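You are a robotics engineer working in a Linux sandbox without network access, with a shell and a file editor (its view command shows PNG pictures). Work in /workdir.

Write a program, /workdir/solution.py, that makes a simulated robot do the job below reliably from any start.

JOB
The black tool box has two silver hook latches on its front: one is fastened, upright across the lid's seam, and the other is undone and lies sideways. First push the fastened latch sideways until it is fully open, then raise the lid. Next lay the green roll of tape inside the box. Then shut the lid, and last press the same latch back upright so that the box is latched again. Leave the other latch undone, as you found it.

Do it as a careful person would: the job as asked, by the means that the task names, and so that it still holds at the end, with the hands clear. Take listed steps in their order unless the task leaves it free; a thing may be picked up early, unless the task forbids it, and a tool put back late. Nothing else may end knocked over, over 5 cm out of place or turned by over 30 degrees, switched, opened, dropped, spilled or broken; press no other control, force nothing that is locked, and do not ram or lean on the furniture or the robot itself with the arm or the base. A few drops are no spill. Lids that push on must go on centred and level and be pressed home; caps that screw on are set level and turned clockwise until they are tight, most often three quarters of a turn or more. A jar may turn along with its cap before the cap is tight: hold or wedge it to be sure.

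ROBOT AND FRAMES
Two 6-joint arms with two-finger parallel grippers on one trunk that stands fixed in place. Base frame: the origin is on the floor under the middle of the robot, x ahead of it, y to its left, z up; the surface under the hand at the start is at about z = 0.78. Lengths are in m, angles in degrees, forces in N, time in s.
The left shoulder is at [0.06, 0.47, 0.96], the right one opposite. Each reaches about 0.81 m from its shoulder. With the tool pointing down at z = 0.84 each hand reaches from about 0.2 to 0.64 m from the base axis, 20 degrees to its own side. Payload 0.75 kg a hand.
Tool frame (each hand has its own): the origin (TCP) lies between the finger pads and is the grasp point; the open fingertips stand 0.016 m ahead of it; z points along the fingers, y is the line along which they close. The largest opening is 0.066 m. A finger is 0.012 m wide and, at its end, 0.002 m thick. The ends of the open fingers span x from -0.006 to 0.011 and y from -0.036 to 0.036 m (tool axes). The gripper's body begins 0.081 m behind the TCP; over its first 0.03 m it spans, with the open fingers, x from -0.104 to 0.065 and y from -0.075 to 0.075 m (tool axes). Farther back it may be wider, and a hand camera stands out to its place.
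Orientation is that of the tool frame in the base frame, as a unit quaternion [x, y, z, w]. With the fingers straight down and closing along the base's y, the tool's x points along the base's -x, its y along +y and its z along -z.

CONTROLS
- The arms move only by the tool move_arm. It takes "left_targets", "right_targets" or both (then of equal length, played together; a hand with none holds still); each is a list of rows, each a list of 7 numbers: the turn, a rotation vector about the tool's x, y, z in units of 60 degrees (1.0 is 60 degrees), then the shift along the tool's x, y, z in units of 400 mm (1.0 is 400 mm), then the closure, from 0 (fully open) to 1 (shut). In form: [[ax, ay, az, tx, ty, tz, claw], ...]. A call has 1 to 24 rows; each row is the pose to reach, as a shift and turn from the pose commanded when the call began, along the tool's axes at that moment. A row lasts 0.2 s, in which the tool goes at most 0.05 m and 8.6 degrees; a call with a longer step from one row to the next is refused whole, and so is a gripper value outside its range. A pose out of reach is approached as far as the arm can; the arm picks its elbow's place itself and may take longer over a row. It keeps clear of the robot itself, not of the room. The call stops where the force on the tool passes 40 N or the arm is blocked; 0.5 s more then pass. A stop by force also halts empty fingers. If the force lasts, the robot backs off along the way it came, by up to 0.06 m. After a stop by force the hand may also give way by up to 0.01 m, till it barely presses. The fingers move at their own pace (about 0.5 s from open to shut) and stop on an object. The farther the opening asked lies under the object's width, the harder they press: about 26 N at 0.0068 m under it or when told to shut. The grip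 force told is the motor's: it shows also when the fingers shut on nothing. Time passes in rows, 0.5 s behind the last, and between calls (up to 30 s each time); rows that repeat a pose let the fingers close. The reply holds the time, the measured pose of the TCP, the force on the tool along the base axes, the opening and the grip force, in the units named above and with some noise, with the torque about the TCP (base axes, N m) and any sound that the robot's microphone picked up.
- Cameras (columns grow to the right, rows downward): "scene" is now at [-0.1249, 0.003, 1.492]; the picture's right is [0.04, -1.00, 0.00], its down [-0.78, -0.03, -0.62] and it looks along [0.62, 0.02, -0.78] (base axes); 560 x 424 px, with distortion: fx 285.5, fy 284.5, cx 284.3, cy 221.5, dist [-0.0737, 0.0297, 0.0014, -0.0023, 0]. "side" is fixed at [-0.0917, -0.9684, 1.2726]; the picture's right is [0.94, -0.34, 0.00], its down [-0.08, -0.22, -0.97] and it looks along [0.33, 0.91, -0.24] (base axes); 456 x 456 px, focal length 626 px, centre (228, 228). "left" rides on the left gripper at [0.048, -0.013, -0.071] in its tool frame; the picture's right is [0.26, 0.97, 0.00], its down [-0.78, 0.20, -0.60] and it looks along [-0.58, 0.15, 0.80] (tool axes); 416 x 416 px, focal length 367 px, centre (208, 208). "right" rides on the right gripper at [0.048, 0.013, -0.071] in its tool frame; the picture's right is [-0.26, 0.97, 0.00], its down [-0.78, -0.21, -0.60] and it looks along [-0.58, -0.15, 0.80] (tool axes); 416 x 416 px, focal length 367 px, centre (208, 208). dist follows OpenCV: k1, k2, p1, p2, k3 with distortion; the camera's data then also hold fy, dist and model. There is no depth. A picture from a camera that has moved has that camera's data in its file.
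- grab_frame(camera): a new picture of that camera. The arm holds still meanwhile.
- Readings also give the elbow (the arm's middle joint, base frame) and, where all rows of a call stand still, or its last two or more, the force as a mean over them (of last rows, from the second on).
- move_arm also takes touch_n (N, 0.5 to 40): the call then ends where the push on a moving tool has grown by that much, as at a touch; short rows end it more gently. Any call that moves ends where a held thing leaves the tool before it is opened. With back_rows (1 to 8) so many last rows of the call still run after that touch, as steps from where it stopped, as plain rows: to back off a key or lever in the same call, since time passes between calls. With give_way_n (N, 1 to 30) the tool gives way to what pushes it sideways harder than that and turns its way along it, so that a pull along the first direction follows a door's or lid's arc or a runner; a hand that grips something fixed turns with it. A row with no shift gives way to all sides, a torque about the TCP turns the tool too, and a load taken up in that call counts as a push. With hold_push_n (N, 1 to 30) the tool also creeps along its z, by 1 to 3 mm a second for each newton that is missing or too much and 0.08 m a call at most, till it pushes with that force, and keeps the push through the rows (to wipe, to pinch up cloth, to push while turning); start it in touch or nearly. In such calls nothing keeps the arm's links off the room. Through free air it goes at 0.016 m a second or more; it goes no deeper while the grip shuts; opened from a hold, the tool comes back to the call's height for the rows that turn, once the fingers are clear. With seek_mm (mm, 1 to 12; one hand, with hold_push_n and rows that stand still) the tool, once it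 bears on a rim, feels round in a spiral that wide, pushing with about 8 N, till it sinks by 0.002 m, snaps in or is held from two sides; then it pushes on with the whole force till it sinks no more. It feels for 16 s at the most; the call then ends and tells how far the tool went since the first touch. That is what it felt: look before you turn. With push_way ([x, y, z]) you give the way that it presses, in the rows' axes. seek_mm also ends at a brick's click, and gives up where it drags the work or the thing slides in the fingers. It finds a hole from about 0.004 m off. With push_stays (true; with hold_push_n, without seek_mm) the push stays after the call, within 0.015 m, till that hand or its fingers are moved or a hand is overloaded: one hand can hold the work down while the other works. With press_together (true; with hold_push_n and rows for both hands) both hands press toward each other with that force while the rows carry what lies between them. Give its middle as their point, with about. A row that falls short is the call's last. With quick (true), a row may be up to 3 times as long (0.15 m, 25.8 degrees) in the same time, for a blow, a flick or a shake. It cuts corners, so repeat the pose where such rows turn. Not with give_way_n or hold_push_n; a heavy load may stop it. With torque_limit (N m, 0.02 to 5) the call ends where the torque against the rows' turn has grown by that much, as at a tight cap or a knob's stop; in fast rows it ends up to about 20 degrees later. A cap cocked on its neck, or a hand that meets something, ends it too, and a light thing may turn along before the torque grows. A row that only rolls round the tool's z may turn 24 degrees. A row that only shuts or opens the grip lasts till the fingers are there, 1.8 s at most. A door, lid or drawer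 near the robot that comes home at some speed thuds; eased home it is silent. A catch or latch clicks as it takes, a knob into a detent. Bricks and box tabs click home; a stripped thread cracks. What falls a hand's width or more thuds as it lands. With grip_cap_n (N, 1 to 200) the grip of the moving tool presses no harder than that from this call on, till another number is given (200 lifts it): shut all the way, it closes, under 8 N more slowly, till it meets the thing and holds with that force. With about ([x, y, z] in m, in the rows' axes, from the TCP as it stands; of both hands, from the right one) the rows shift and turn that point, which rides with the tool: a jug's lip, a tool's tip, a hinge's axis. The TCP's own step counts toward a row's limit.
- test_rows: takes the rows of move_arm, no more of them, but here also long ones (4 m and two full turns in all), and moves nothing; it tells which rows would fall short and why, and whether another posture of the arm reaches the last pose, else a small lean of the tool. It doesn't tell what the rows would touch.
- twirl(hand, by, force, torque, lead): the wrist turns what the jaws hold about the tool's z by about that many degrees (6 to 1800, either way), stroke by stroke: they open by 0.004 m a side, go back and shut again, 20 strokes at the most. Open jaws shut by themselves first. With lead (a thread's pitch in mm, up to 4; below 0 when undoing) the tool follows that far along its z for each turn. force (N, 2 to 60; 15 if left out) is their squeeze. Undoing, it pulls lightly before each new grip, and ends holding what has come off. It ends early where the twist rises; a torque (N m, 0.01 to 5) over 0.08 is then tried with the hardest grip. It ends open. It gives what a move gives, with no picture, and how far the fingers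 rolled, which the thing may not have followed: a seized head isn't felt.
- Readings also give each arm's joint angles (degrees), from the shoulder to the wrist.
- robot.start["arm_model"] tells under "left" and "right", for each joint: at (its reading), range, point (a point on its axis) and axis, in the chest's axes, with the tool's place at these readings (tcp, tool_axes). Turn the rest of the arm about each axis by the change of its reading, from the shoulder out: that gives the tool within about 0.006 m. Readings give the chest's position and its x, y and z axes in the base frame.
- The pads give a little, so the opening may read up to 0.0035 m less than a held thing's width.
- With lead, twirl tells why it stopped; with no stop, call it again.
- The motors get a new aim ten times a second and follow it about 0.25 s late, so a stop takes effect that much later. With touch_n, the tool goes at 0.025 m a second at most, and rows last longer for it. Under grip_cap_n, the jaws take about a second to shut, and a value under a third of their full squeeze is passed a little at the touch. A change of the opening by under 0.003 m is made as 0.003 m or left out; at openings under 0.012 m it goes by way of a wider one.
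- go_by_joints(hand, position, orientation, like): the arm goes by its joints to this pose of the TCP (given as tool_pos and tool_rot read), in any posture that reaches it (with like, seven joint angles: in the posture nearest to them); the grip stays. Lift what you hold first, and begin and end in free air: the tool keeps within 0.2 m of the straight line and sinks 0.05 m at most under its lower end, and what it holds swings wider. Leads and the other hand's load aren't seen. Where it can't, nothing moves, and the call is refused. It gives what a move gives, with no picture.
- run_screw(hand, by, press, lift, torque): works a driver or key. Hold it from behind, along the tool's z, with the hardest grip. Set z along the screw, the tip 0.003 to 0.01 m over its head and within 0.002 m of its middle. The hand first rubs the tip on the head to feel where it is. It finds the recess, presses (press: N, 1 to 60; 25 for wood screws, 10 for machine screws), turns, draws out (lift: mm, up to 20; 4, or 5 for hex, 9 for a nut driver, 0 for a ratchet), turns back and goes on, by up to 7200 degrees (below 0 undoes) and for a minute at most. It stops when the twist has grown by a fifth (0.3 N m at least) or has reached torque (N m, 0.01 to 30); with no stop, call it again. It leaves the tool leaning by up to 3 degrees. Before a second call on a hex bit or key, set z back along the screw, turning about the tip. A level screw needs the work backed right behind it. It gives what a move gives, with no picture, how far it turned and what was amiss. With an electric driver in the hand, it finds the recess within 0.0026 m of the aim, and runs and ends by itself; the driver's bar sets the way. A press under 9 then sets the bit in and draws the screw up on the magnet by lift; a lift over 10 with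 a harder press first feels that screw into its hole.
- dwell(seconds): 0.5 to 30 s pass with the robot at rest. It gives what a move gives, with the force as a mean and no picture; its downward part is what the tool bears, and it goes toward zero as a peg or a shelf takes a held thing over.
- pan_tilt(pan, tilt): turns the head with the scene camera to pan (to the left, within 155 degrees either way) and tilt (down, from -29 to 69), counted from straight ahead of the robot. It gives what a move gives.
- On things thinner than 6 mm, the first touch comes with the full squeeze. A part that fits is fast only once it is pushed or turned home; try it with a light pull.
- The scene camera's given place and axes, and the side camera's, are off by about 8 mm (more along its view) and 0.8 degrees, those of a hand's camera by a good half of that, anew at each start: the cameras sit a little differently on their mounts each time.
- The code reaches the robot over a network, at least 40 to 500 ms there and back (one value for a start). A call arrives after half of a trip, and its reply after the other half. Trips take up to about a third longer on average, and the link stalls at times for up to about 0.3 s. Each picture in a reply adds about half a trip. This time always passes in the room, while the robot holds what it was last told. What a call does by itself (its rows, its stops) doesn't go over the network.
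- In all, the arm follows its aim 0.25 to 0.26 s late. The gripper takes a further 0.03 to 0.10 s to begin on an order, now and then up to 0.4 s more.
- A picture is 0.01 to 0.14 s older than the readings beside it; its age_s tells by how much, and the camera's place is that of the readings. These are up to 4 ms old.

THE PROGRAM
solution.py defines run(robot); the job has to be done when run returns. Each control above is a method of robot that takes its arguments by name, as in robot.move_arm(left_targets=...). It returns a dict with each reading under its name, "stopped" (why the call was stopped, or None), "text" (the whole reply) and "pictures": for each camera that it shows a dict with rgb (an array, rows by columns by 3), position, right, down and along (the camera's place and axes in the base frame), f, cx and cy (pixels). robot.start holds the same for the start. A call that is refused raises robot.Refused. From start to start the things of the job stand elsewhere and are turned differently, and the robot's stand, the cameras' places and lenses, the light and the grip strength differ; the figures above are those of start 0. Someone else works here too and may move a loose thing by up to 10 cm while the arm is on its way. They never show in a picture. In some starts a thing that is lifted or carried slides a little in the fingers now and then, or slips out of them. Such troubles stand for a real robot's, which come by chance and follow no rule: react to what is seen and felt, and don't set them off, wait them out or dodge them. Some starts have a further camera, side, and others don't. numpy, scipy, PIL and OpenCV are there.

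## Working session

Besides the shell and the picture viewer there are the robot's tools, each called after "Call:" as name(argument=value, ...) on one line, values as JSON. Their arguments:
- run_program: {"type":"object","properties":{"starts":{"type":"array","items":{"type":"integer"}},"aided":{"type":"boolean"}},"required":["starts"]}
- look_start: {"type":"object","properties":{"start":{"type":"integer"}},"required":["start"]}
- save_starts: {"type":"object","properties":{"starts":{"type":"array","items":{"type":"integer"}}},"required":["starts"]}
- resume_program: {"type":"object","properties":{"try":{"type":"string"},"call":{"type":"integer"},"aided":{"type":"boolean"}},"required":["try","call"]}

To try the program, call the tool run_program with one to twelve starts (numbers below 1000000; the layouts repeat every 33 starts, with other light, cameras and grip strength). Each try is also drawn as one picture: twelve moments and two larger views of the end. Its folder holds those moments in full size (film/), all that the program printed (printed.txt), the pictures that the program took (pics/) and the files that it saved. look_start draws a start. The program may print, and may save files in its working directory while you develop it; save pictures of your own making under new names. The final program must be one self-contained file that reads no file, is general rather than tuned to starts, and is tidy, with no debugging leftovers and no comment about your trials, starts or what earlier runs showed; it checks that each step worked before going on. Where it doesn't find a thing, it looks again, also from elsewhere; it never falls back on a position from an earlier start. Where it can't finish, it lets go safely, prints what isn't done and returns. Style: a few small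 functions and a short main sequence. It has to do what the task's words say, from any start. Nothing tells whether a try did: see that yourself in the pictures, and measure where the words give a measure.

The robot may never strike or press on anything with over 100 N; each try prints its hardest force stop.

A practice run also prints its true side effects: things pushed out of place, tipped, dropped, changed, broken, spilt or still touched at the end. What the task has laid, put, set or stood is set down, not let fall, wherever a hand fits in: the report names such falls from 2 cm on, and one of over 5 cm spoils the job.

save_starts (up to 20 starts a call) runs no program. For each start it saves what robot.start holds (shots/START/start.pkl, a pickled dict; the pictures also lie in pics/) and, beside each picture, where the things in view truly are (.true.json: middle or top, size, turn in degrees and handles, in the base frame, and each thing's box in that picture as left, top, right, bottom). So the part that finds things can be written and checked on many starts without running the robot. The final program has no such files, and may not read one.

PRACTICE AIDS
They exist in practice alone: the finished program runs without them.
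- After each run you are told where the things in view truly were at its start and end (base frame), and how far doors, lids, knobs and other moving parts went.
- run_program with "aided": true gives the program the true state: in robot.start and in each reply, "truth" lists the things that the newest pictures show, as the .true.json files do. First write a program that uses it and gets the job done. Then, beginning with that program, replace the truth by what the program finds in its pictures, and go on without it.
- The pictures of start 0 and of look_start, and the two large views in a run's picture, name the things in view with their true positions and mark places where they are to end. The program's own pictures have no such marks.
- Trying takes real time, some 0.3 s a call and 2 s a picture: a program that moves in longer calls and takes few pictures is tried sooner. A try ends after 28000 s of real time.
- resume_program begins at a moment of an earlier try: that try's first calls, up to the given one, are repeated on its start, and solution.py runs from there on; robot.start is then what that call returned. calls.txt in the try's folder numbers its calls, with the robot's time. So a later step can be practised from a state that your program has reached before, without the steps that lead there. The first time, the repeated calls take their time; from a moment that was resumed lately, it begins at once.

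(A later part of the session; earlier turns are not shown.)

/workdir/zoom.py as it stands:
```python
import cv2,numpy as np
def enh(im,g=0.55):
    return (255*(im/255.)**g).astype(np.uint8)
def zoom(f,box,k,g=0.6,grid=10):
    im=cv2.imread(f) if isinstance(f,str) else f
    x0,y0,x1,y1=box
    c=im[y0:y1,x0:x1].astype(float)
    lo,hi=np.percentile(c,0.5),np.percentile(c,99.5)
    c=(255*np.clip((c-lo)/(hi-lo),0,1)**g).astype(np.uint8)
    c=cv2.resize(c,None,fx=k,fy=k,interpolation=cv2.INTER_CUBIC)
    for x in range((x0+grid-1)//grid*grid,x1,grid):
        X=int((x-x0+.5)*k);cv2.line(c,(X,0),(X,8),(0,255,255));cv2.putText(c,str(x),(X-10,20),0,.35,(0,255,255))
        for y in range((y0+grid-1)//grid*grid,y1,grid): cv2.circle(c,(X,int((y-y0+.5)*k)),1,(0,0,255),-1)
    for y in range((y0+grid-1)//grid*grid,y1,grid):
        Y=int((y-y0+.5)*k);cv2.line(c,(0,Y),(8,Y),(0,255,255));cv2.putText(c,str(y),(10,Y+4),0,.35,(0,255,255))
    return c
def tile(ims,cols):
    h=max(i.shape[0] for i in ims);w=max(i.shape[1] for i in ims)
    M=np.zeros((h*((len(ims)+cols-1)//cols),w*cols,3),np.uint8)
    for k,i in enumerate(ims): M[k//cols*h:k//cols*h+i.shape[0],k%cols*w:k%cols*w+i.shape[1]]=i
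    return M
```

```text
left t 20.1 cmd [0.1469 0.1376 0.921 ] err mm [ 2.1 -1.4  3.8] deg [-0.6 -0.2  0.3] F [ 0.6 -2.3  5.1] w 0.0661 0.0 stop None [] [('right tool box', 0.0), ('tool box lid', -0.0), ('left tool box ', 90.0)]
left t 22.1 cmd [0.2064 0.1303 0.916 ] err mm [-0.1  2.3  1.8] deg [ 0.1 -0.8  0.4] F [-1.6  9.6  3.1] w 0.0661 0.0 stop None [] [('right tool box', 0.0), ('tool box lid', -0.0), ('left tool box ', 90.0)]
left t 24.2 cmd [0.2186 0.2296 0.921 ] err mm [ 1.5 -2.  -2.1] deg [ 0.7 -0.2  0.2] F [  1.9 -11.4  -6.1] w 0.0661 0.0 stop None [] [('right tool box', 0.0), ('tool box lid', -0.0), ('left tool box ', 90.0)]
left t 26.8 cmd [0.1774 0.3858 0.961 ] err mm [ 1.2 -0.9 -3.5] deg [ 0.6 -0.5 -0.3] F [ 4.  -3.1 -9.2] w 0.0661 0.0 stop None [] [('right tool box', 0.0), ('tool box lid', -0.0), ('left tool box ', 90.0)]
left t 30.1 cmd [0.1246 0.1202 1.021 ] err mm [2.5 3.2 0. ] deg [ 0.2 -1.2 -0.1] F [-0.4 12.2 -6.1] w 0.0661 0.1 stop None [] [('right tool box', 0.0), ('tool box lid', -0.0), ('left tool box ', 90.0)]
right t 36.2 cmd [0.0875 0.0643 1.001 ] err mm [ 0.4 -3.6  2.1] deg [ 0.3 -0.1  0.1] F [  3.1 -25.5  -7.6] w 0.0661 0.1 stop None [] [('right tool box', 0.0), ('tool box lid', -0.0), ('left tool box ', 90.0)]
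right t 38.6 cmd [0.1594 0.0756 0.941 ] err mm [-3.   1.   8.5] deg [ 0.7 -0.1  0.3] F [-1.9  6.3  6.3] w 0.0661 0.1 stop None [] [('right tool box', 0.0), ('tool box lid', -0.0), ('left tool box ', 90.0)]

start 19: the program ran to its end; ended at 34 s after 28 calls; force stops 0; side effects: none; picture: runs/004_start19/film.png
truly, at the start (base frame, m): right tool box hook middle [0.218, -0.041, 0.905], turned to 0.0 degrees (shut 0.0, open 90.0); tool box lid middle [0.343, 0.06, 0.947], turned to -0.0 degrees (shut 0.0, open 105.0); insulating tape middle [0.377, -0.223, 0.789], turned 94.0 degrees; left tool box hook middle [0.248, 0.163, 0.875], turned to 90.0 degrees (shut 0.0, open 90.0); tool box middle [0.345, 0.06, 0.841], turned -98.0 degrees
truly, at the end (base frame, m): right tool box hook middle [0.218, -0.041, 0.905], turned to 0.0 degrees (shut 0.0, open 90.0); tool box lid middle [0.343, 0.06, 0.947], turned to -0.0 degrees (shut 0.0, open 105.0); insulating tape middle [0.377, -0.223, 0.789], turned 94.0 degrees; left tool box hook middle [0.248, 0.163, 0.875], turned to 90.0 degrees (shut 0.0, open 90.0); tool box middle [0.345, 0.06, 0.841], turned -98.0 degrees
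truly, parts that move: right tool box hook turns from 0 (shut) to 90 (open) degrees: 0 at the start, 0 to 0 on the way, 0 at the end; tool box lid turns from 0 (shut) to 105 (open) degrees: -0 at the start, -0 to -0 on the way, -0 at the end; left tool box hook turns from 0 (shut) to 90 (open) degrees: 90 at the start, 90 to 90 on the way, 90 at the end; kitchen scale tare button slides from 0 (shut) to 2 (open) mm: -0 at the start, -0 to -0 on the way, -0 at the end
left t 15.3 cmd [0.0578 0.0184 1.001 ] err mm [1.2 3.9 1.8] deg [ 0.5 -0.4  0.3] F [ 2.9 19.1 -4.2] w 0.066 0.1 stop None [] [('right tool box', 0.0), ('tool box lid', -0.0), ('left tool box ', 90.0)]
left t 16.8 cmd [ 0.0933 -0.0169  0.951 ] err mm [-3.   3.4  1. ] deg [ 0.4 -0.4 -0.1] F [ 2.2 19.5 -2.1] w 0.066 0.1 stop None [] [('right tool box', 0.0), ('tool box lid', -0.0), ('left tool box ', 90.0)]
left t 18.3 cmd [ 0.1032 -0.0183  0.921 ] err mm [ 0.8 -1.2  6.5] deg [-0.7  0.   0.5] F [ 1.  -3.4  6. ] w 0.066 0.0 stop None [] [('right tool box', 0.0), ('tool box lid', -0.0), ('left tool box ', 90.0)]
left t 19.8 cmd [ 0.1626 -0.0266  0.916 ] err mm [-2.3  0.6  6.3] deg [-0.8 -0.3  0.2] F [-1.1 -1.   5.1] w 0.066 0.1 stop None [] [('right tool box', 0.0), ('tool box lid', -0.0), ('left tool box ', 90.0)]
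left t 21.4 cmd [0.1765 0.0724 0.921 ] err mm [ 1.3 -0.1 -6.9] deg [ 1.2 -0.5  0.4] F [ -1.5 -17.6  -5.5] w 0.066 0.1 stop None [] [('right tool box', 0.0), ('tool box lid', -0.0), ('left tool box ', 90.0)]
left t 23.5 cmd [0.138  0.2293 0.961 ] err mm [-0.5 -3.9 -0.8] deg [-0.3 -0.9 -0.1] F [ -1.4 -13.5  -0.2] w 0.066 0.0 stop None [] [('right tool box', 0.0), ('tool box lid', -0.0), ('left tool box ', 90.0)]
left t 26.4 cmd [ 0.0806 -0.0353  1.021 ] err mm [0.4 2.8 0. ] deg [-0.2 -0.9 -0.4] F [ -1.6  26.1 -11.5] w 0.066 0.1 stop None [] [('right tool box', 0.0), ('tool box lid', -0.0), ('left tool box ', 90.0)]
right t 32.3 cmd [ 0.0425 -0.0906  1.001 ] err mm [ 1.2 -4.   1. ] deg [ 0.1 -0.1  0.1] F [  4.7 -15.1  -6.2] w 0.066 0.1 stop None [] [('right tool box', 0.0), ('tool box lid', -0.0), ('left tool box ', 90.0)]
right t 34.0 cmd [ 0.1146 -0.0805  0.941 ] err mm [-1.5  0.6  7. ] deg [ 0.5 -0.3  0. ] F [-1.6  3.1  7.3] w 0.066 0.0 stop None [] [('right tool box', 0.0), ('tool box lid', -0.0), ('left tool box ', 90.0)]

start 22: the program ran to its end; ended at 31 s after 28 calls; force stops 0; side effects: none; picture: runs/004_start22/film.png
truly, at the start (base frame, m): right tool box hook middle [0.239, 0.097, 0.905], turned to 0.0 degrees (shut 0.0, open 90.0); tool box lid middle [0.337, 0.224, 0.947], turned to -0.0 degrees (shut 0.0, open 105.0); insulating tape middle [0.255, -0.066, 0.789], turned 53.0 degrees; left tool box hook middle [0.221, 0.302, 0.875], turned to 90.0 degrees (shut 0.0, open 90.0); tool box middle [0.339, 0.224, 0.841], turned -85.0 degrees
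truly, at the end (base frame, m): right tool box hook middle [0.239, 0.097, 0.905], turned to 0.0 degrees (shut 0.0, open 90.0); tool box lid middle [0.337, 0.224, 0.947], turned to -0.0 degrees (shut 0.0, open 105.0); insulating tape middle [0.255, -0.066, 0.789], turned 53.0 degrees; left tool box hook middle [0.221, 0.302, 0.875], turned to 90.0 degrees (shut 0.0, open 90.0); tool box middle [0.339, 0.224, 0.841], turned -85.0 degrees
truly, parts that move: right tool box hook turns from 0 (shut) to 90 (open) degrees: 0 at the start, 0 to 0 on the way, 0 at the end; tool box lid turns from 0 (shut) to 105 (open) degrees: -0 at the start, -0 to -0 on the way, -0 at the end; left tool box hook turns from 0 (shut) to 90 (open) degrees: 90 at the start, 90 to 90 on the way, 90 at the end; kitchen scale tare button slides from 0 (shut) to 2 (open) mm: -0 at the start, -0 to -0 on the way, -0 at the end
left t 13.2 cmd [0.069  0.1181 1.001 ] err mm [ 2.7  5.1 -0. ] deg [ 0.8 -0.7  0. ] F [ 2.9 13.2 -3.9] w 0.066 0.1 stop None [] [('right tool box', 0.0), ('tool box lid', -0.0), ('left tool box ', 90.0)]
left t 14.6 cmd [0.1115 0.0917 0.951 ] err mm [-0.7  0.6  2.7] deg [-0.2 -0.2 -0.1] F [-2.  -1.9  5.9] w 0.066 0.0 stop None [] [('right tool box', 0.0), ('tool box lid', -0.0), ('left tool box ', 90.0)]
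left t 16.0 cmd [0.1215 0.0925 0.921 ] err mm [ 2.1 -0.8  3.8] deg [-0.7  0.   0. ] F [ 1.  -1.2  3.7] w 0.066 0.1 stop None [] [('right tool box', 0.0), ('tool box lid', -0.0), ('left tool box ', 90.0)]
left t 17.4 cmd [0.1812 0.0978 0.916 ] err mm [-0.2  0.8 -3.9] deg [ 0.8 -0.3  0.2] F [ -2.6 -10.7  -1.5] w 0.066 0.1 stop None [] [('right tool box', 0.0), ('tool box lid', -0.0), ('left tool box ', 90.0)]
left t 19.0 cmd [0.1725 0.1974 0.921 ] err mm [-0.3 -1.3 -6.2] deg [ 1.2 -0.4  0.1] F [ -0.4 -13.2  -8.2] w 0.066 0.0 stop None [] [('right tool box', 0.0), ('tool box lid', -0.0), ('left tool box ', 90.0)]
left t 21.0 cmd [0.0997 0.3416 0.961 ] err mm [ 1.5 -2.1  2.3] deg [ 0.1 -1.   0.2] F [ -1.5 -10.3   2.8] w 0.066 0.1 stop None [] [('right tool box', 0.0), ('tool box lid', -0.0), ('left tool box ', 90.0)]
left t 23.9 cmd [0.1033 0.0709 1.021 ] err mm [-0.1  2.9 -0.9] deg [ 0.1 -0.7 -0.4] F [-2.4 14.  -5.6] w 0.066 0.0 stop None [] [('right tool box', 0.0), ('tool box lid', -0.0), ('left tool box ', 90.0)]
right t 29.1 cmd [0.0786 0.0085 1.001 ] err mm [-0.2 -3.7 -5.8] deg [-0.7 -0.2 -0. ] F [  1.4 -18.4  -6. ] w 0.066 0.1 stop None [] [('right tool box', 0.0), ('tool box lid', -0.0), ('left tool box ', 90.0)]
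right t 30.7 cmd [0.1466 0.0345 0.941 ] err mm [-1.7 -1.1 -0.3] deg [-0.7 -0.3  0. ] F [-0.9  3.6  5.7] w 0.066 0.1 stop None [] [('right tool box', 0.0), ('tool box lid', -0.0), ('left tool box ', 90.0)]

start 25: the program ran to its end; ended at 34 s after 28 calls; force stops 0; side effects: none; picture: runs/004_start25/film.png
truly, at the start (base frame, m): right tool box hook middle [0.292, 0.001, 0.905], turned to 0.0 degrees (shut 0.0, open 90.0); tool box lid middle [0.368, 0.143, 0.947], turned to -0.0 degrees (shut 0.0, open 105.0); insulating tape middle [0.413, -0.298, 0.789], turned -37.0 degrees; left tool box hook middle [0.241, 0.2, 0.875], turned to 90.0 degrees (shut 0.0, open 90.0); tool box middle [0.37, 0.143, 0.841], turned -75.0 degrees
truly, at the end (base frame, m): right tool box hook middle [0.292, 0.001, 0.905], turned to 0.0 degrees (shut 0.0, open 90.0); tool box lid middle [0.368, 0.143, 0.947], turned to -0.0 degrees (shut 0.0, open 105.0); insulating tape middle [0.413, -0.298, 0.789], turned -37.0 degrees; left tool box hook middle [0.241, 0.2, 0.875], turned to 90.0 degrees (shut 0.0, open 90.0); tool box middle [0.37, 0.143, 0.841], turned -75.0 degrees
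truly, parts that move: right tool box hook turns from 0 (shut) to 90 (open) degrees: 0 at the start, 0 to 0 on the way, 0 at the end; tool box lid turns from 0 (shut) to 105 (open) degrees: -0 at the start, -0 to -0 on the way, -0 at the end; left tool box hook turns from 0 (shut) to 90 (open) degrees: 90 at the start, 90 to 90 on the way, 90 at the end; kitchen scale tare button slides from 0 (shut) to 2 (open) mm: -0 at the start, -0 to -0 on the way, -0 at the end
left t 15.2 cmd [ 0.121 -0.007  1.001] err mm [2.  1.2 1.5] deg [-0.1 -0.6 -0.1] F [ 1.4 22.4 -6.1] w 0.066 0.1 stop None [] [('right tool box', 0.0), ('tool box lid', -0.0), ('left tool box ', 90.0)]
left t 16.7 cmd [ 0.1674 -0.0256  0.951 ] err mm [-2.5  2.   2.6] deg [-0.  -0.  -0.3] F [0.2 9.2 1.3] w 0.066 0.0 stop None [] [('right tool box', 0.0), ('tool box lid', -0.0), ('left tool box ', 90.0)]
left t 18.2 cmd [ 0.1771 -0.0231  0.921 ] err mm [-0.3 -1.6  3.8] deg [-0.6  0.1 -0.1] F [1.5 7.3 2.3] w 0.066 0.1 stop None [] [('right tool box', 0.0), ('tool box lid', -0.0), ('left tool box ', 90.0)]
left t 19.7 cmd [ 0.235  -0.0075  0.916 ] err mm [ -4.3   0.2 -16.1] deg [ 1.6 -0.1  0.1] F [  0.8 -24.5  -3.9] w 0.066 0.0 stop None [] [('right tool box', 0.0), ('tool box lid', -0.0), ('left tool box ', 90.0)]
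left t 21.4 cmd [0.2092 0.0891 0.921 ] err mm [  2.    0.7 -10.9] deg [ 1.5 -0.   0.4] F [  0.6 -16.5  -6.5] w 0.066 0.0 stop None [] [('right tool box', 0.0), ('tool box lid', -0.0), ('left tool box ', 90.0)]
left t 23.5 cmd [0.1124 0.2184 0.961 ] err mm [ 2.8 -3.1 -2.9] deg [ 0.5 -1.   0.4] F [ -1.7 -12.5   1.5] w 0.066 0.0 stop None [] [('right tool box', 0.0), ('tool box lid', -0.0), ('left tool box ', 90.0)]
left t 26.4 cmd [ 0.1629 -0.0476  1.021 ] err mm [-0.6  0.8  2.2] deg [ 0.3 -0.7 -0.3] F [ -4.8  27.3 -10. ] w 0.066 0.1 stop None [] [('right tool box', 0.0), ('tool box lid', -0.0), ('left tool box ', 90.0)]
right t 31.9 cmd [ 0.1495 -0.1133  1.001 ] err mm [ 0.1 -0.7 -3.8] deg [-0.3 -0.1 -0.4] F [0.5 8.4 2.5] w 0.066 0.0 stop None [] [('right tool box', 0.0), ('tool box lid', -0.0), ('left tool box ', 90.0)]
right t 33.8 cmd [ 0.2119 -0.0758  0.941 ] err mm [-1.7  1.5  5.8] deg [ 0.5 -0.5  0. ] F [-0.7  1.4  5.6] w 0.066 0.1 stop None [] [('right tool box', 0.0), ('tool box lid', -0.0), ('left tool box ', 90.0)]

start 32: the program ran to its end; ended at 46 s after 28 calls; force stops 0; side effects: none; picture: runs/004_start32/film.png
truly, at the start (base frame, m): right tool box hook middle [0.225, 0.054, 0.905], turned to 0.0 degrees (shut 0.0, open 90.0); tool box lid middle [0.318, 0.186, 0.947], turned to -0.0 degrees (shut 0.0, open 105.0); insulating tape middle [0.343, -0.085, 0.789], turned -78.0 degrees; left tool box hook middle [0.199, 0.259, 0.875], turned to 90.0 degrees (shut 0.0, open 90.0); tool box middle [0.32, 0.186, 0.841], turned -83.0 degrees; tin of nuts middle [0.535, 0.4, 0.8], turned -90.0 degrees; steel parts dish middle [0.57, 0.28, 0.801], turned -90.0 degrees; steel nut middle [0.535, 0.417, 0.787], turned -15.0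 degrees; steel nut middle [0.55, 0.392, 0.787], turned -65.0 degrees; steel nut middle [0.55, 0.408, 0.787], turned -40.0 degrees
truly, at the end (base frame, m): right tool box hook middle [0.225, 0.054, 0.905], turned to 0.0 degrees (shut 0.0, open 90.0); tool box lid middle [0.318, 0.186, 0.947], turned to -0.0 degrees (shut 0.0, open 105.0); insulating tape middle [0.343, -0.085, 0.789], turned -78.0 degrees; left tool box hook middle [0.199, 0.259, 0.875], turned to 90.0 degrees (shut 0.0, open 90.0); tool box middle [0.32, 0.186, 0.841], turned -83.0 degrees
truly, parts that move: right tool box hook turns from 0 (shut) to 90 (open) degrees: 0 at the start, 0 to 0 on the way, 0 at the end; tool box lid turns from 0 (shut) to 105 (open) degrees: -0 at the start, -0 to -0 on the way, -0 at the end; left tool box hook turns from 0 (shut) to 90 (open) degrees: 90 at the start, 90 to 90 on the way, 90 at the end; kitchen scale tare button slides from 0 (shut) to 2 (open) mm: -0 at the start, -0 to -0 on the way, -0 at the end
left t 18.1 cmd [0.0546 0.0701 1.001 ] err mm [2.6 2.7 1.9] deg [ 0.5 -0.6  0.1] F [ 2.5 15.6 -2.3] w 0.066 0.0 stop None [] [('right tool box', 0.0), ('tool box lid', -0.0), ('left tool box ', 90.0)]
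left t 20.6 cmd [0.098  0.0452 0.951 ] err mm [ 0.4 -0.3  4.8] deg [-0.4 -0.4  0. ] F [-0.4 -1.8  5.4] w 0.066 0.0 stop None [] [('right tool box', 0.0), ('tool box lid', -0.0), ('left tool box ', 90.0)]
left t 23.1 cmd [0.1079 0.0464 0.921 ] err mm [ 1.6 -1.8  4.8] deg [-0.6  0.1 -0.1] F [ 1.5 -1.6  3.8] w 0.066 0.0 stop None [] [('right tool box', 0.0), ('tool box lid', -0.0), ('left tool box ', 90.0)]
left t 25.5 cmd [0.1674 0.0537 0.916 ] err mm [-0.7 -0.4 -8.1] deg [ 1.4 -0.5  0.4] F [ -2.4 -16.8  -3.1] w 0.066 0.0 stop None [] [('right tool box', 0.0), ('tool box lid', -0.0), ('left tool box ', 90.0)]
left t 28.2 cmd [0.1553 0.1529 0.921 ] err mm [ 0.1 -2.3 -6.8] deg [ 1.  -0.2  0.1] F [ -1.8 -13.7  -6.1] w 0.066 0.0 stop None [] [('right tool box', 0.0), ('tool box lid', -0.0), ('left tool box ', 90.0)]
left t 31.4 cmd [0.0774 0.2945 0.961 ] err mm [ 1.1 -3.6 -1.8] deg [ 0.1 -0.9  0.4] F [ -2.6 -13.7   0.4] w 0.066 0.0 stop None [] [('right tool box', 0.0), ('tool box lid', -0.0), ('left tool box ', 90.0)]
left t 35.2 cmd [0.0905 0.0241 1.021 ] err mm [ 0.9  3.9 -0.5] deg [ 0.1 -1.  -0.5] F [-1.2 18.2 -8.1] w 0.066 0.1 stop None [] [('right tool box', 0.0), ('tool box lid', -0.0), ('left tool box ', 90.0)]
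right t 42.2 cmd [ 0.068  -0.0391  1.001 ] err mm [ 0.7 -1.9 -4.5] deg [-1.  -0.6 -0.2] F [  2.4 -11.5  -2.7] w 0.066 0.1 stop None [] [('right tool box', 0.0), ('tool box lid', -0.0), ('left tool box ', 90.0)]
right t 44.9 cmd [ 0.1351 -0.0107  0.941 ] err mm [-1.2 -1.9 -0.2] deg [-0.5 -0.2  0.1] F [-1.5  2.5  5.7] w 0.066 0.1 stop None [] [('right tool box', 0.0), ('tool box lid', -0.0), ('left tool box ', 90.0)]

start 18: the program ran to its end; ended at 32 s after 28 calls; force stops 0; side effects: none; picture: runs/004_start18/film.png
truly, at the start (base frame, m): right tool box hook middle [0.264, -0.055, 0.905], turned to 0.0 degrees (shut 0.0, open 90.0); tool box lid middle [0.373, 0.063, 0.947], turned to -0.0 degrees (shut 0.0, open 105.0); insulating tape middle [0.41, -0.29, 0.789], turned -83.0 degrees; left tool box hook middle [0.264, 0.151, 0.875], turned to 90.0 degrees (shut 0.0, open 90.0); tool box middle [0.375, 0.063, 0.841], turned -90.0 degrees
truly, at the end (base frame, m): right tool box hook middle [0.264, -0.055, 0.905], turned to 0.0 degrees (shut 0.0, open 90.0); tool box lid middle [0.373, 0.063, 0.947], turned to -0.0 degrees (shut 0.0, open 105.0); insulating tape middle [0.41, -0.29, 0.789], turned -83.0 degrees; left tool box hook middle [0.264, 0.151, 0.875], turned to 90.0 degrees (shut 0.0, open 90.0); tool box middle [0.375, 0.063, 0.841], turned -90.0 degrees; soldering iron rest middle [0.569, -0.13, 0.8], turned -90.0 degrees
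truly, parts that move: right tool box hook turns from 0 (shut) to 90 (open) degrees: 0 at the start, 0 to 0 on the way, 0 at the end; tool box lid turns from 0 (shut) to 105 (open) degrees: -0 at the start, -0 to -0 on the way, -0 at the end; left tool box hook turns from 0 (shut) to 90 (open) degrees: 90 at the start, 90 to 90 on the way, 90 at the end; kitchen scale tare button slides from 0 (shut) to 2 (open) mm: -0 at the start, -0 to -0 on the way, -0 at the end
left t 15.1 cmd [ 0.097 -0.019  1.001] err mm [1.  2.9 1.4] deg [-0.2 -0.2 -0.3] F [ 3.1 23.3 -8.7] w 0.0659 0.1 stop None [] [('right tool box', 0.0), ('tool box lid', -0.0), ('left tool box ', 90.0)]
left t 16.4 cmd [ 0.137 -0.049  0.951] err mm [-1.   3.6  1.7] deg [ 0.3 -0.3 -0.2] F [ 0.8 23.5 -2.5] w 0.0659 0.0 stop None [] [('right tool box', 0.0), ('tool box lid', -0.0), ('left tool box ', 90.0)]
left t 17.7 cmd [ 0.147 -0.049  0.921] err mm [ 1.  -0.4  6.8] deg [-0.7  0.2  0.2] F [-1.4 -5.1  5. ] w 0.0659 0.0 stop None [] [('right tool box', 0.0), ('tool box lid', -0.0), ('left tool box ', 90.0)]
left t 19.0 cmd [ 0.207 -0.049  0.916] err mm [-1.5 -0.5  5.3] deg [-0.9 -0.2  0.4] F [-1.  -5.9  5.6] w 0.0659 0.1 stop None [] [('right tool box', 0.0), ('tool box lid', -0.0), ('left tool box ', 90.0)]
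left t 20.5 cmd [0.207 0.051 0.921] err mm [ 0.2 -0.3 -9.6] deg [ 1.3 -0.1  0.5] F [ -0.9 -18.2  -5. ] w 0.0659 0.0 stop None [] [('right tool box', 0.0), ('tool box lid', -0.0), ('left tool box ', 90.0)]
left t 22.6 cmd [0.147 0.201 0.961] err mm [-1.8 -3.2 -0.3] deg [-0.3 -0.7 -0.1] F [  0.1 -14.3  -0.4] w 0.0659 0.2 stop None [] [('right tool box', 0.0), ('tool box lid', -0.0), ('left tool box ', 90.0)]
left t 25.3 cmd [ 0.127 -0.069  1.021] err mm [-0.3  2.7  0.7] deg [ 0.1 -0.8 -0.2] F [ -3.5  29.9 -11.1] w 0.0659 0.0 stop None [] [('right tool box', 0.0), ('tool box lid', -0.0), ('left tool box ', 90.0)]
right t 30.6 cmd [ 0.097 -0.129  1.001] err mm [ 0.8 -4.1  2.4] deg [ 0.2 -0.2 -0.3] F [  2.2 -13.3  -4.9] w 0.0659 0.1 stop None [] [('right tool box', 0.0), ('tool box lid', -0.0), ('left tool box ', 90.0)]
right t 32.1 cmd [ 0.167 -0.109  0.941] err mm [-1.9  0.   7.1] deg [ 0.7 -0.1  0.1] F [-0.6  0.6  6.7] w 0.0659 0.1 stop None [] [('right tool box', 0.0), ('tool box lid', -0.0), ('left tool box ', 90.0)]
```

```bash
cd /workdir; cat > data.py <<'E'
import pickle,numpy as np,glob
def load(run): return pickle.load(open(f'/workdir/runs/{run}/log.pkl','rb'))
def pic(r): return list(r['pictures'].values())[0]
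def truth(r): return {x['name']:x for x in r['truth']}
S4=[0,3,5,7,8,10,13,19,22,25,32,18]
E
python3 -c "
from zoom import *
from data import *
ims=[]
for s in (0,7,10,25):
    L=load(f'004_start{s}')
    for i in (1,2,3,4,5,6,8,10): ims.append(cv2.resize(enh(pic(L[i])['rgb'][...,::-1],.7),None,fx=.55,fy=.55,interpolation=cv2.INTER_AREA))
cv2.imwrite('v/a.png',tile(ims,8))
ims=[pic(load(f'004_start{s}')[0])['rgb'][60:330,80:460,::-1] for s in S4]
cv2.imwrite('v/b.png',tile(ims,4))
"
```

```text
(no output)
```

View /workdir/v/a.png

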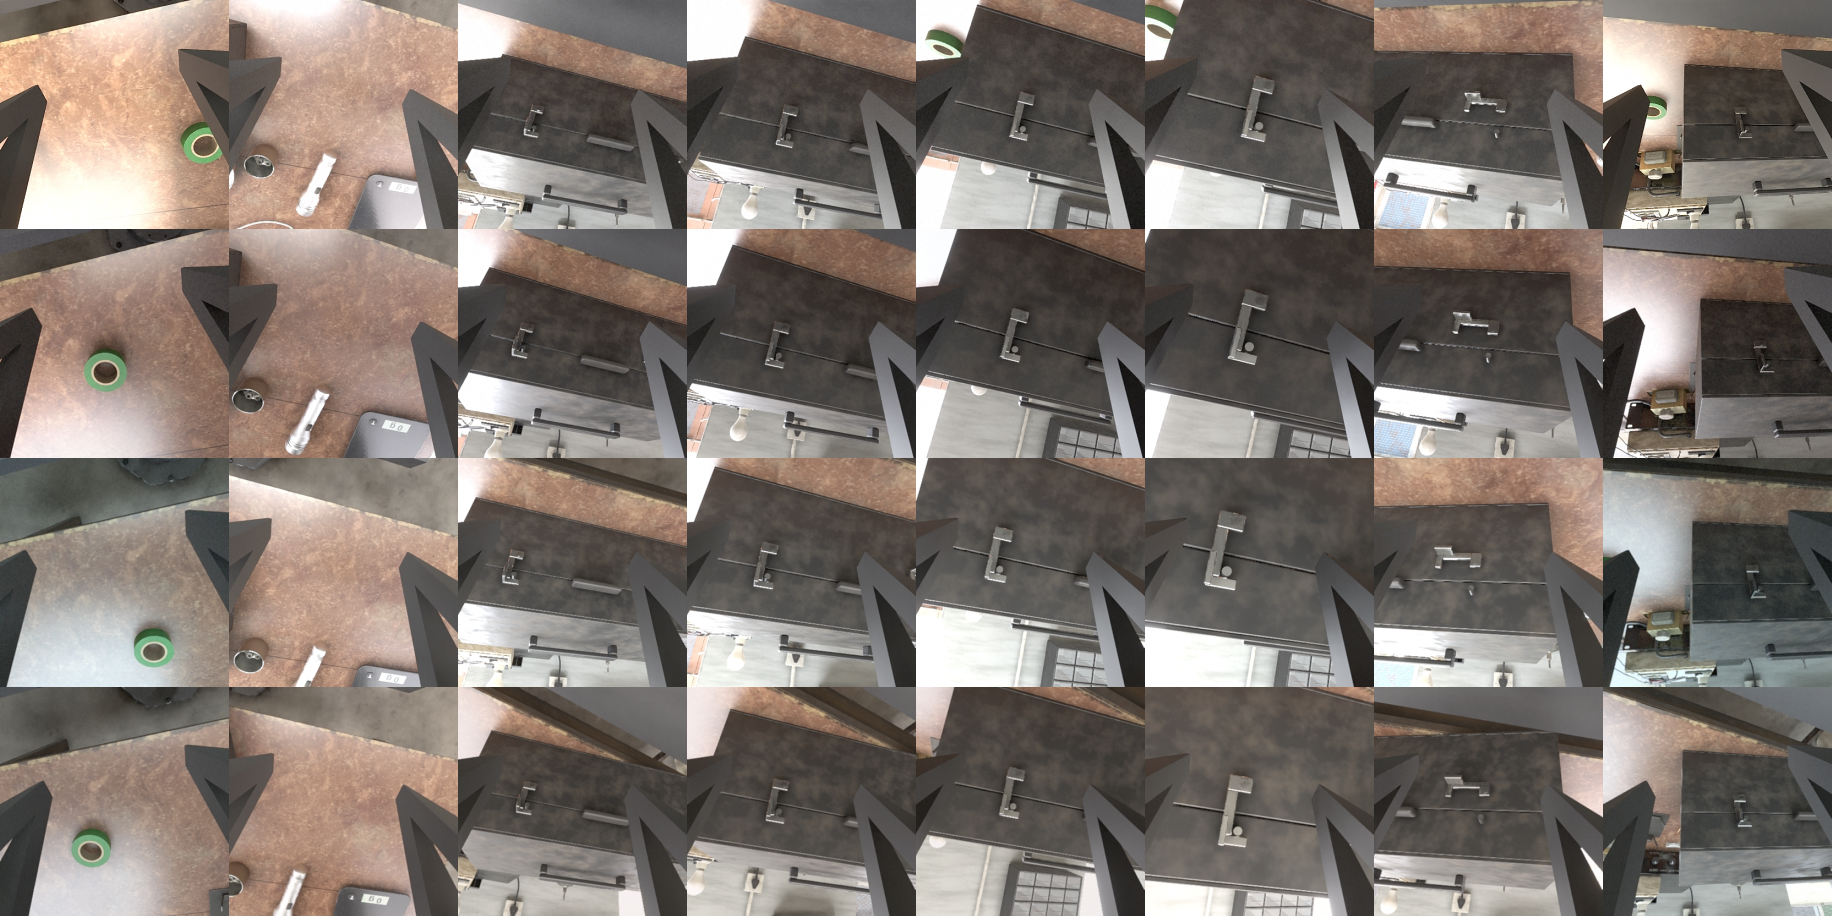

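View /workdir/v/b.png

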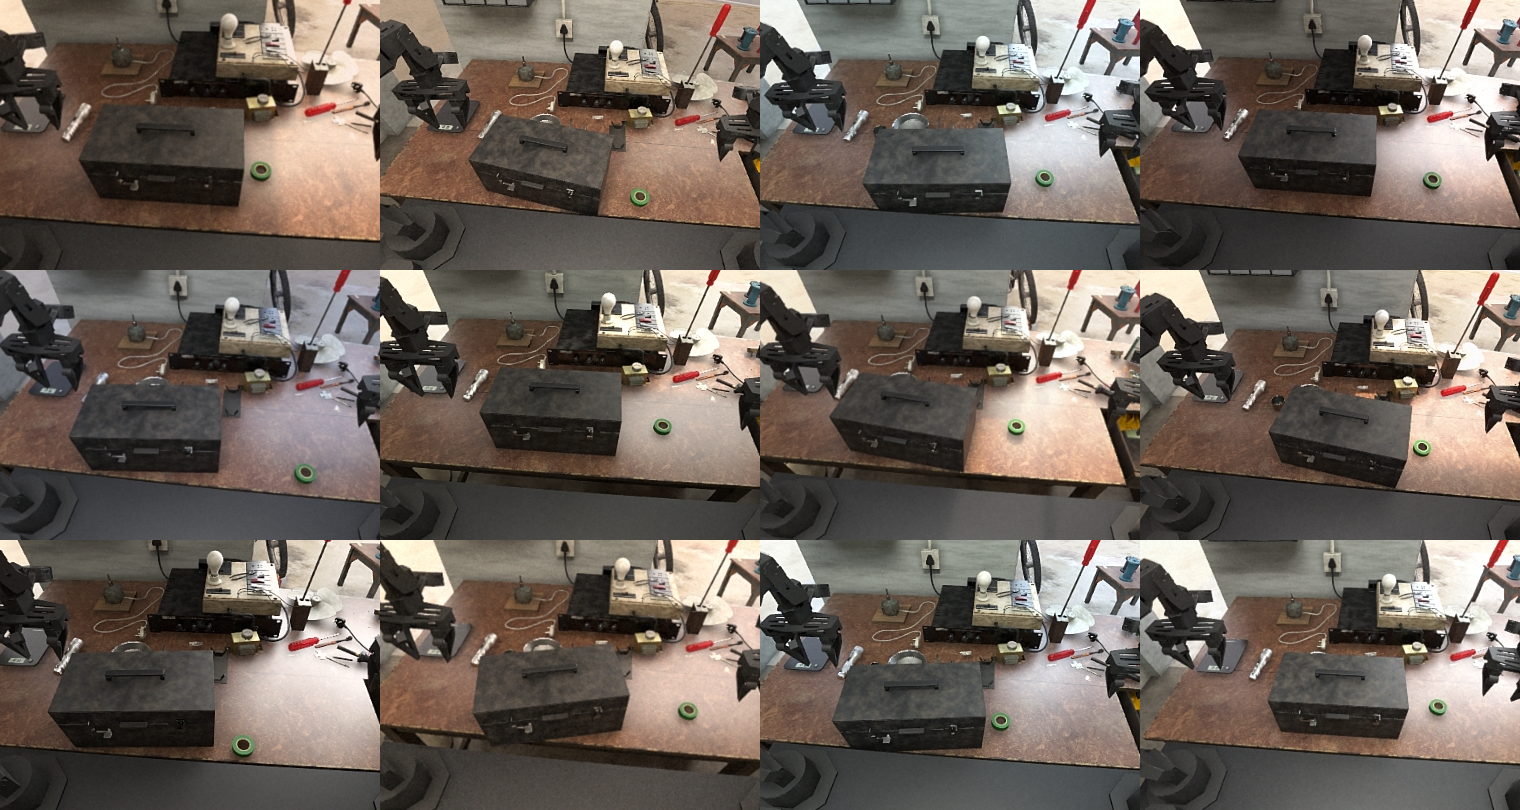

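```bash
cd /workdir; cat > f1.py <<'E'
from zoom import *
from data import *
from scipy.spatial.transform import Rotation as Rot
np.set_printoptions(precision=4,suppress=True,linewidth=170)
L=load('004_start10')
for r,side in ((L[1],'right'),(L[2],'left')):
    p=pic(r);R=Rot.from_quat(r[side+'_tool_rot']).as_matrix();t=np.array(r[side+'_tool_pos'])
    print(R.T@(p['position']-t),R.T@np.array([p['right'],p['down'],p['along']]).T)
cv2.imwrite('v/a.png',tile([zoom(pic(L[2])['rgb'][...,::-1].copy(),(0,60,416,416),2,.5,20),zoom(pic(L[1])['rgb'][...,::-1].copy(),(0,60,416,416),2,.5,20),
 zoom(pic(L[2])['rgb'][...,::-1].copy(),(20,90,120,180),8,.5,10),zoom(pic(L[2])['rgb'][...,::-1].copy(),(290,150,390,240),8,.5,10)],2))
E
python3 f1.py
```

```text
Traceback (most recent call last):
  File "/workdir/f1.py", line 7, in <module>
    p=pic(r);R=Rot.from_quat(r[side+'_tool_rot']).as_matrix();t=np.array(r[side+'_tool_pos'])
                             ~^^^^^^^^^^^^^^^^^^
KeyError: 'right_tool_rot'
```

View /workdir/v/a.png

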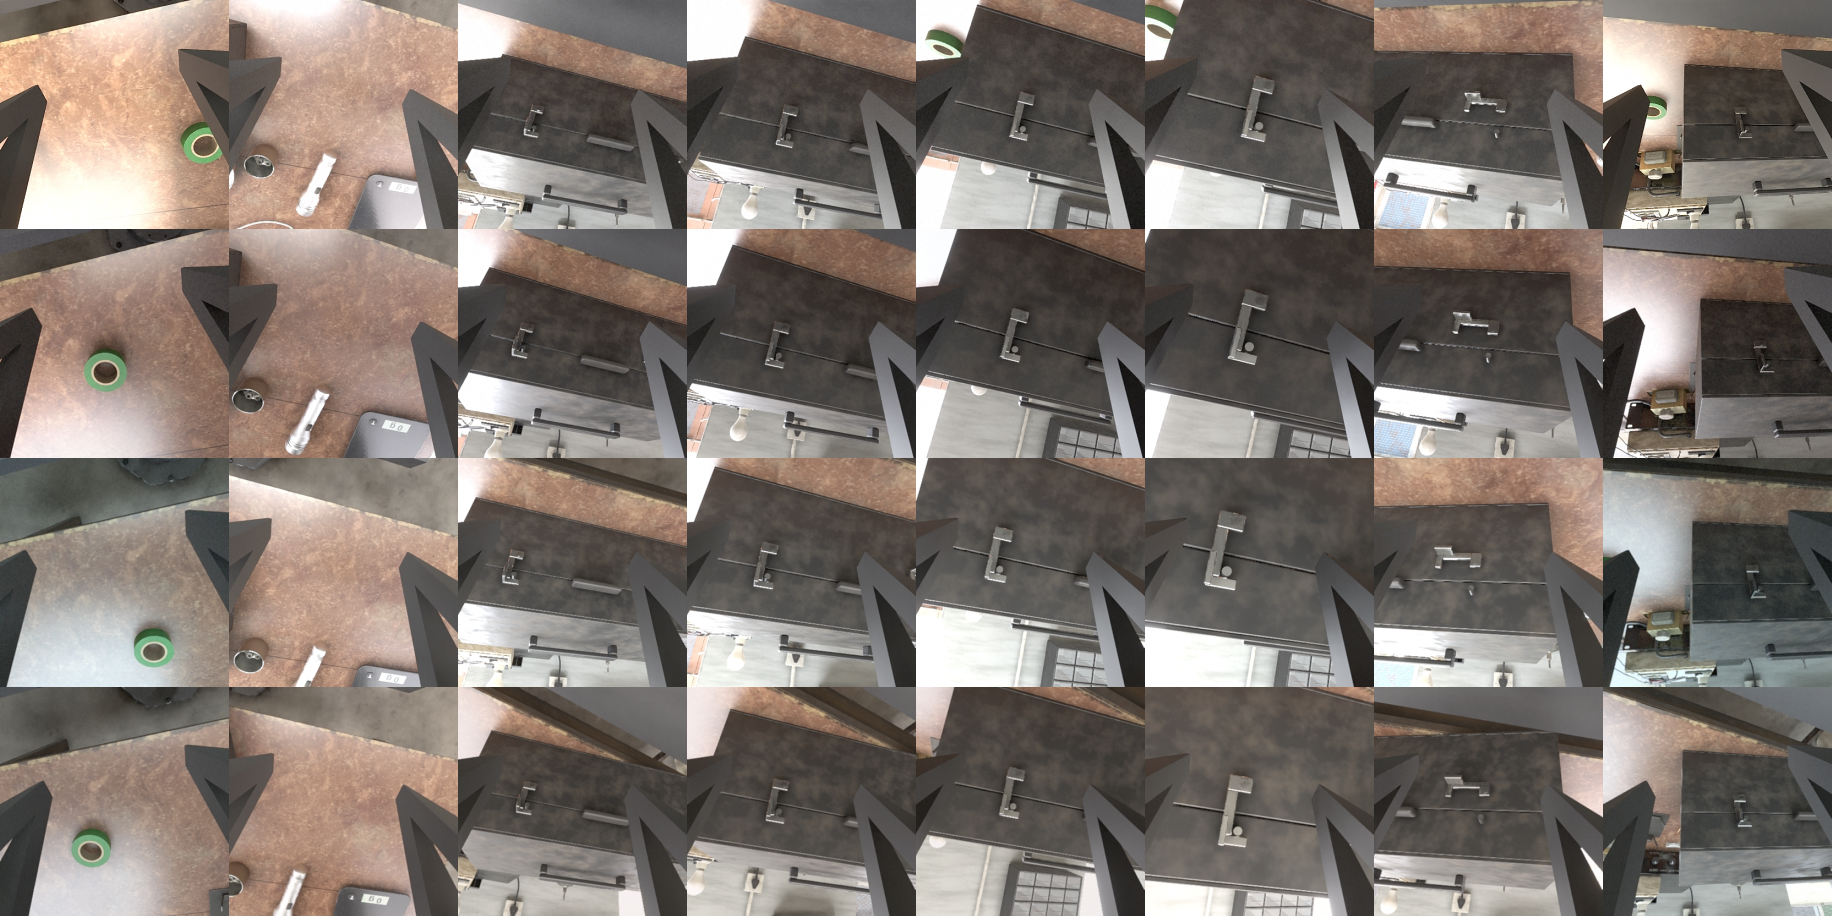

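```bash
cd /workdir; cat > f1.py <<'E'
from zoom import *
from data import *
from scipy.spatial.transform import Rotation as Rot
np.set_printoptions(precision=4,suppress=True,linewidth=170)
L=load('004_start10');print(L[1].keys(),L[1]['text'])
for side in ('right','left'):
    A=[];Bs=[]
    for s in range(40):
        r=pickle.load(open(f'shots/{s}/start.pkl','rb'))
        p=r['pictures'][side];R=Rot.from_quat(r[side+'_tool_rot']).as_matrix();t=np.array(r[side+'_tool_pos'])
        A.append(R.T@(p['position']-t));Bs.append(R.T@np.array([p['right'],p['down'],p['along']]).T)
    print(np.mean(A,0),np.std(A,0),'\n',np.mean(Bs,0),np.std(Bs,0).max())
cv2.imwrite('v/a.png',tile([zoom(pic(L[2])['rgb'][...,::-1].copy(),(0,60,416,416),2,.5,20),zoom(pic(L[1])['rgb'][...,::-1].copy(),(0,60,416,416),2,.5,20),
 zoom(pic(L[2])['rgb'][...,::-1].copy(),(20,90,120,180),8,.5,10),zoom(pic(L[2])['rgb'][...,::-1].copy(),(290,150,390,240),8,.5,10)],2))
E
python3 f1.py
```

```text
dict_keys(['stopped', 'text', 'taken', 'truth', 'pictures', 'tag']) taken
[ 0.0481  0.0128 -0.0701] [0.0003 0.0004 0.0002] 
 [[-0.2561 -0.7757 -0.5768]
 [ 0.9666 -0.2054 -0.153 ]
 [ 0.0002 -0.5968  0.8024]] 0.0013376418435743095
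[ 0.0478 -0.0127 -0.0702] [0.0009 0.0003 0.0012] 
 [[ 0.2561 -0.7756 -0.5769]
 [ 0.9667  0.2052  0.1531]
 [-0.0004 -0.5969  0.8023]] 0.0012788932557982252
```

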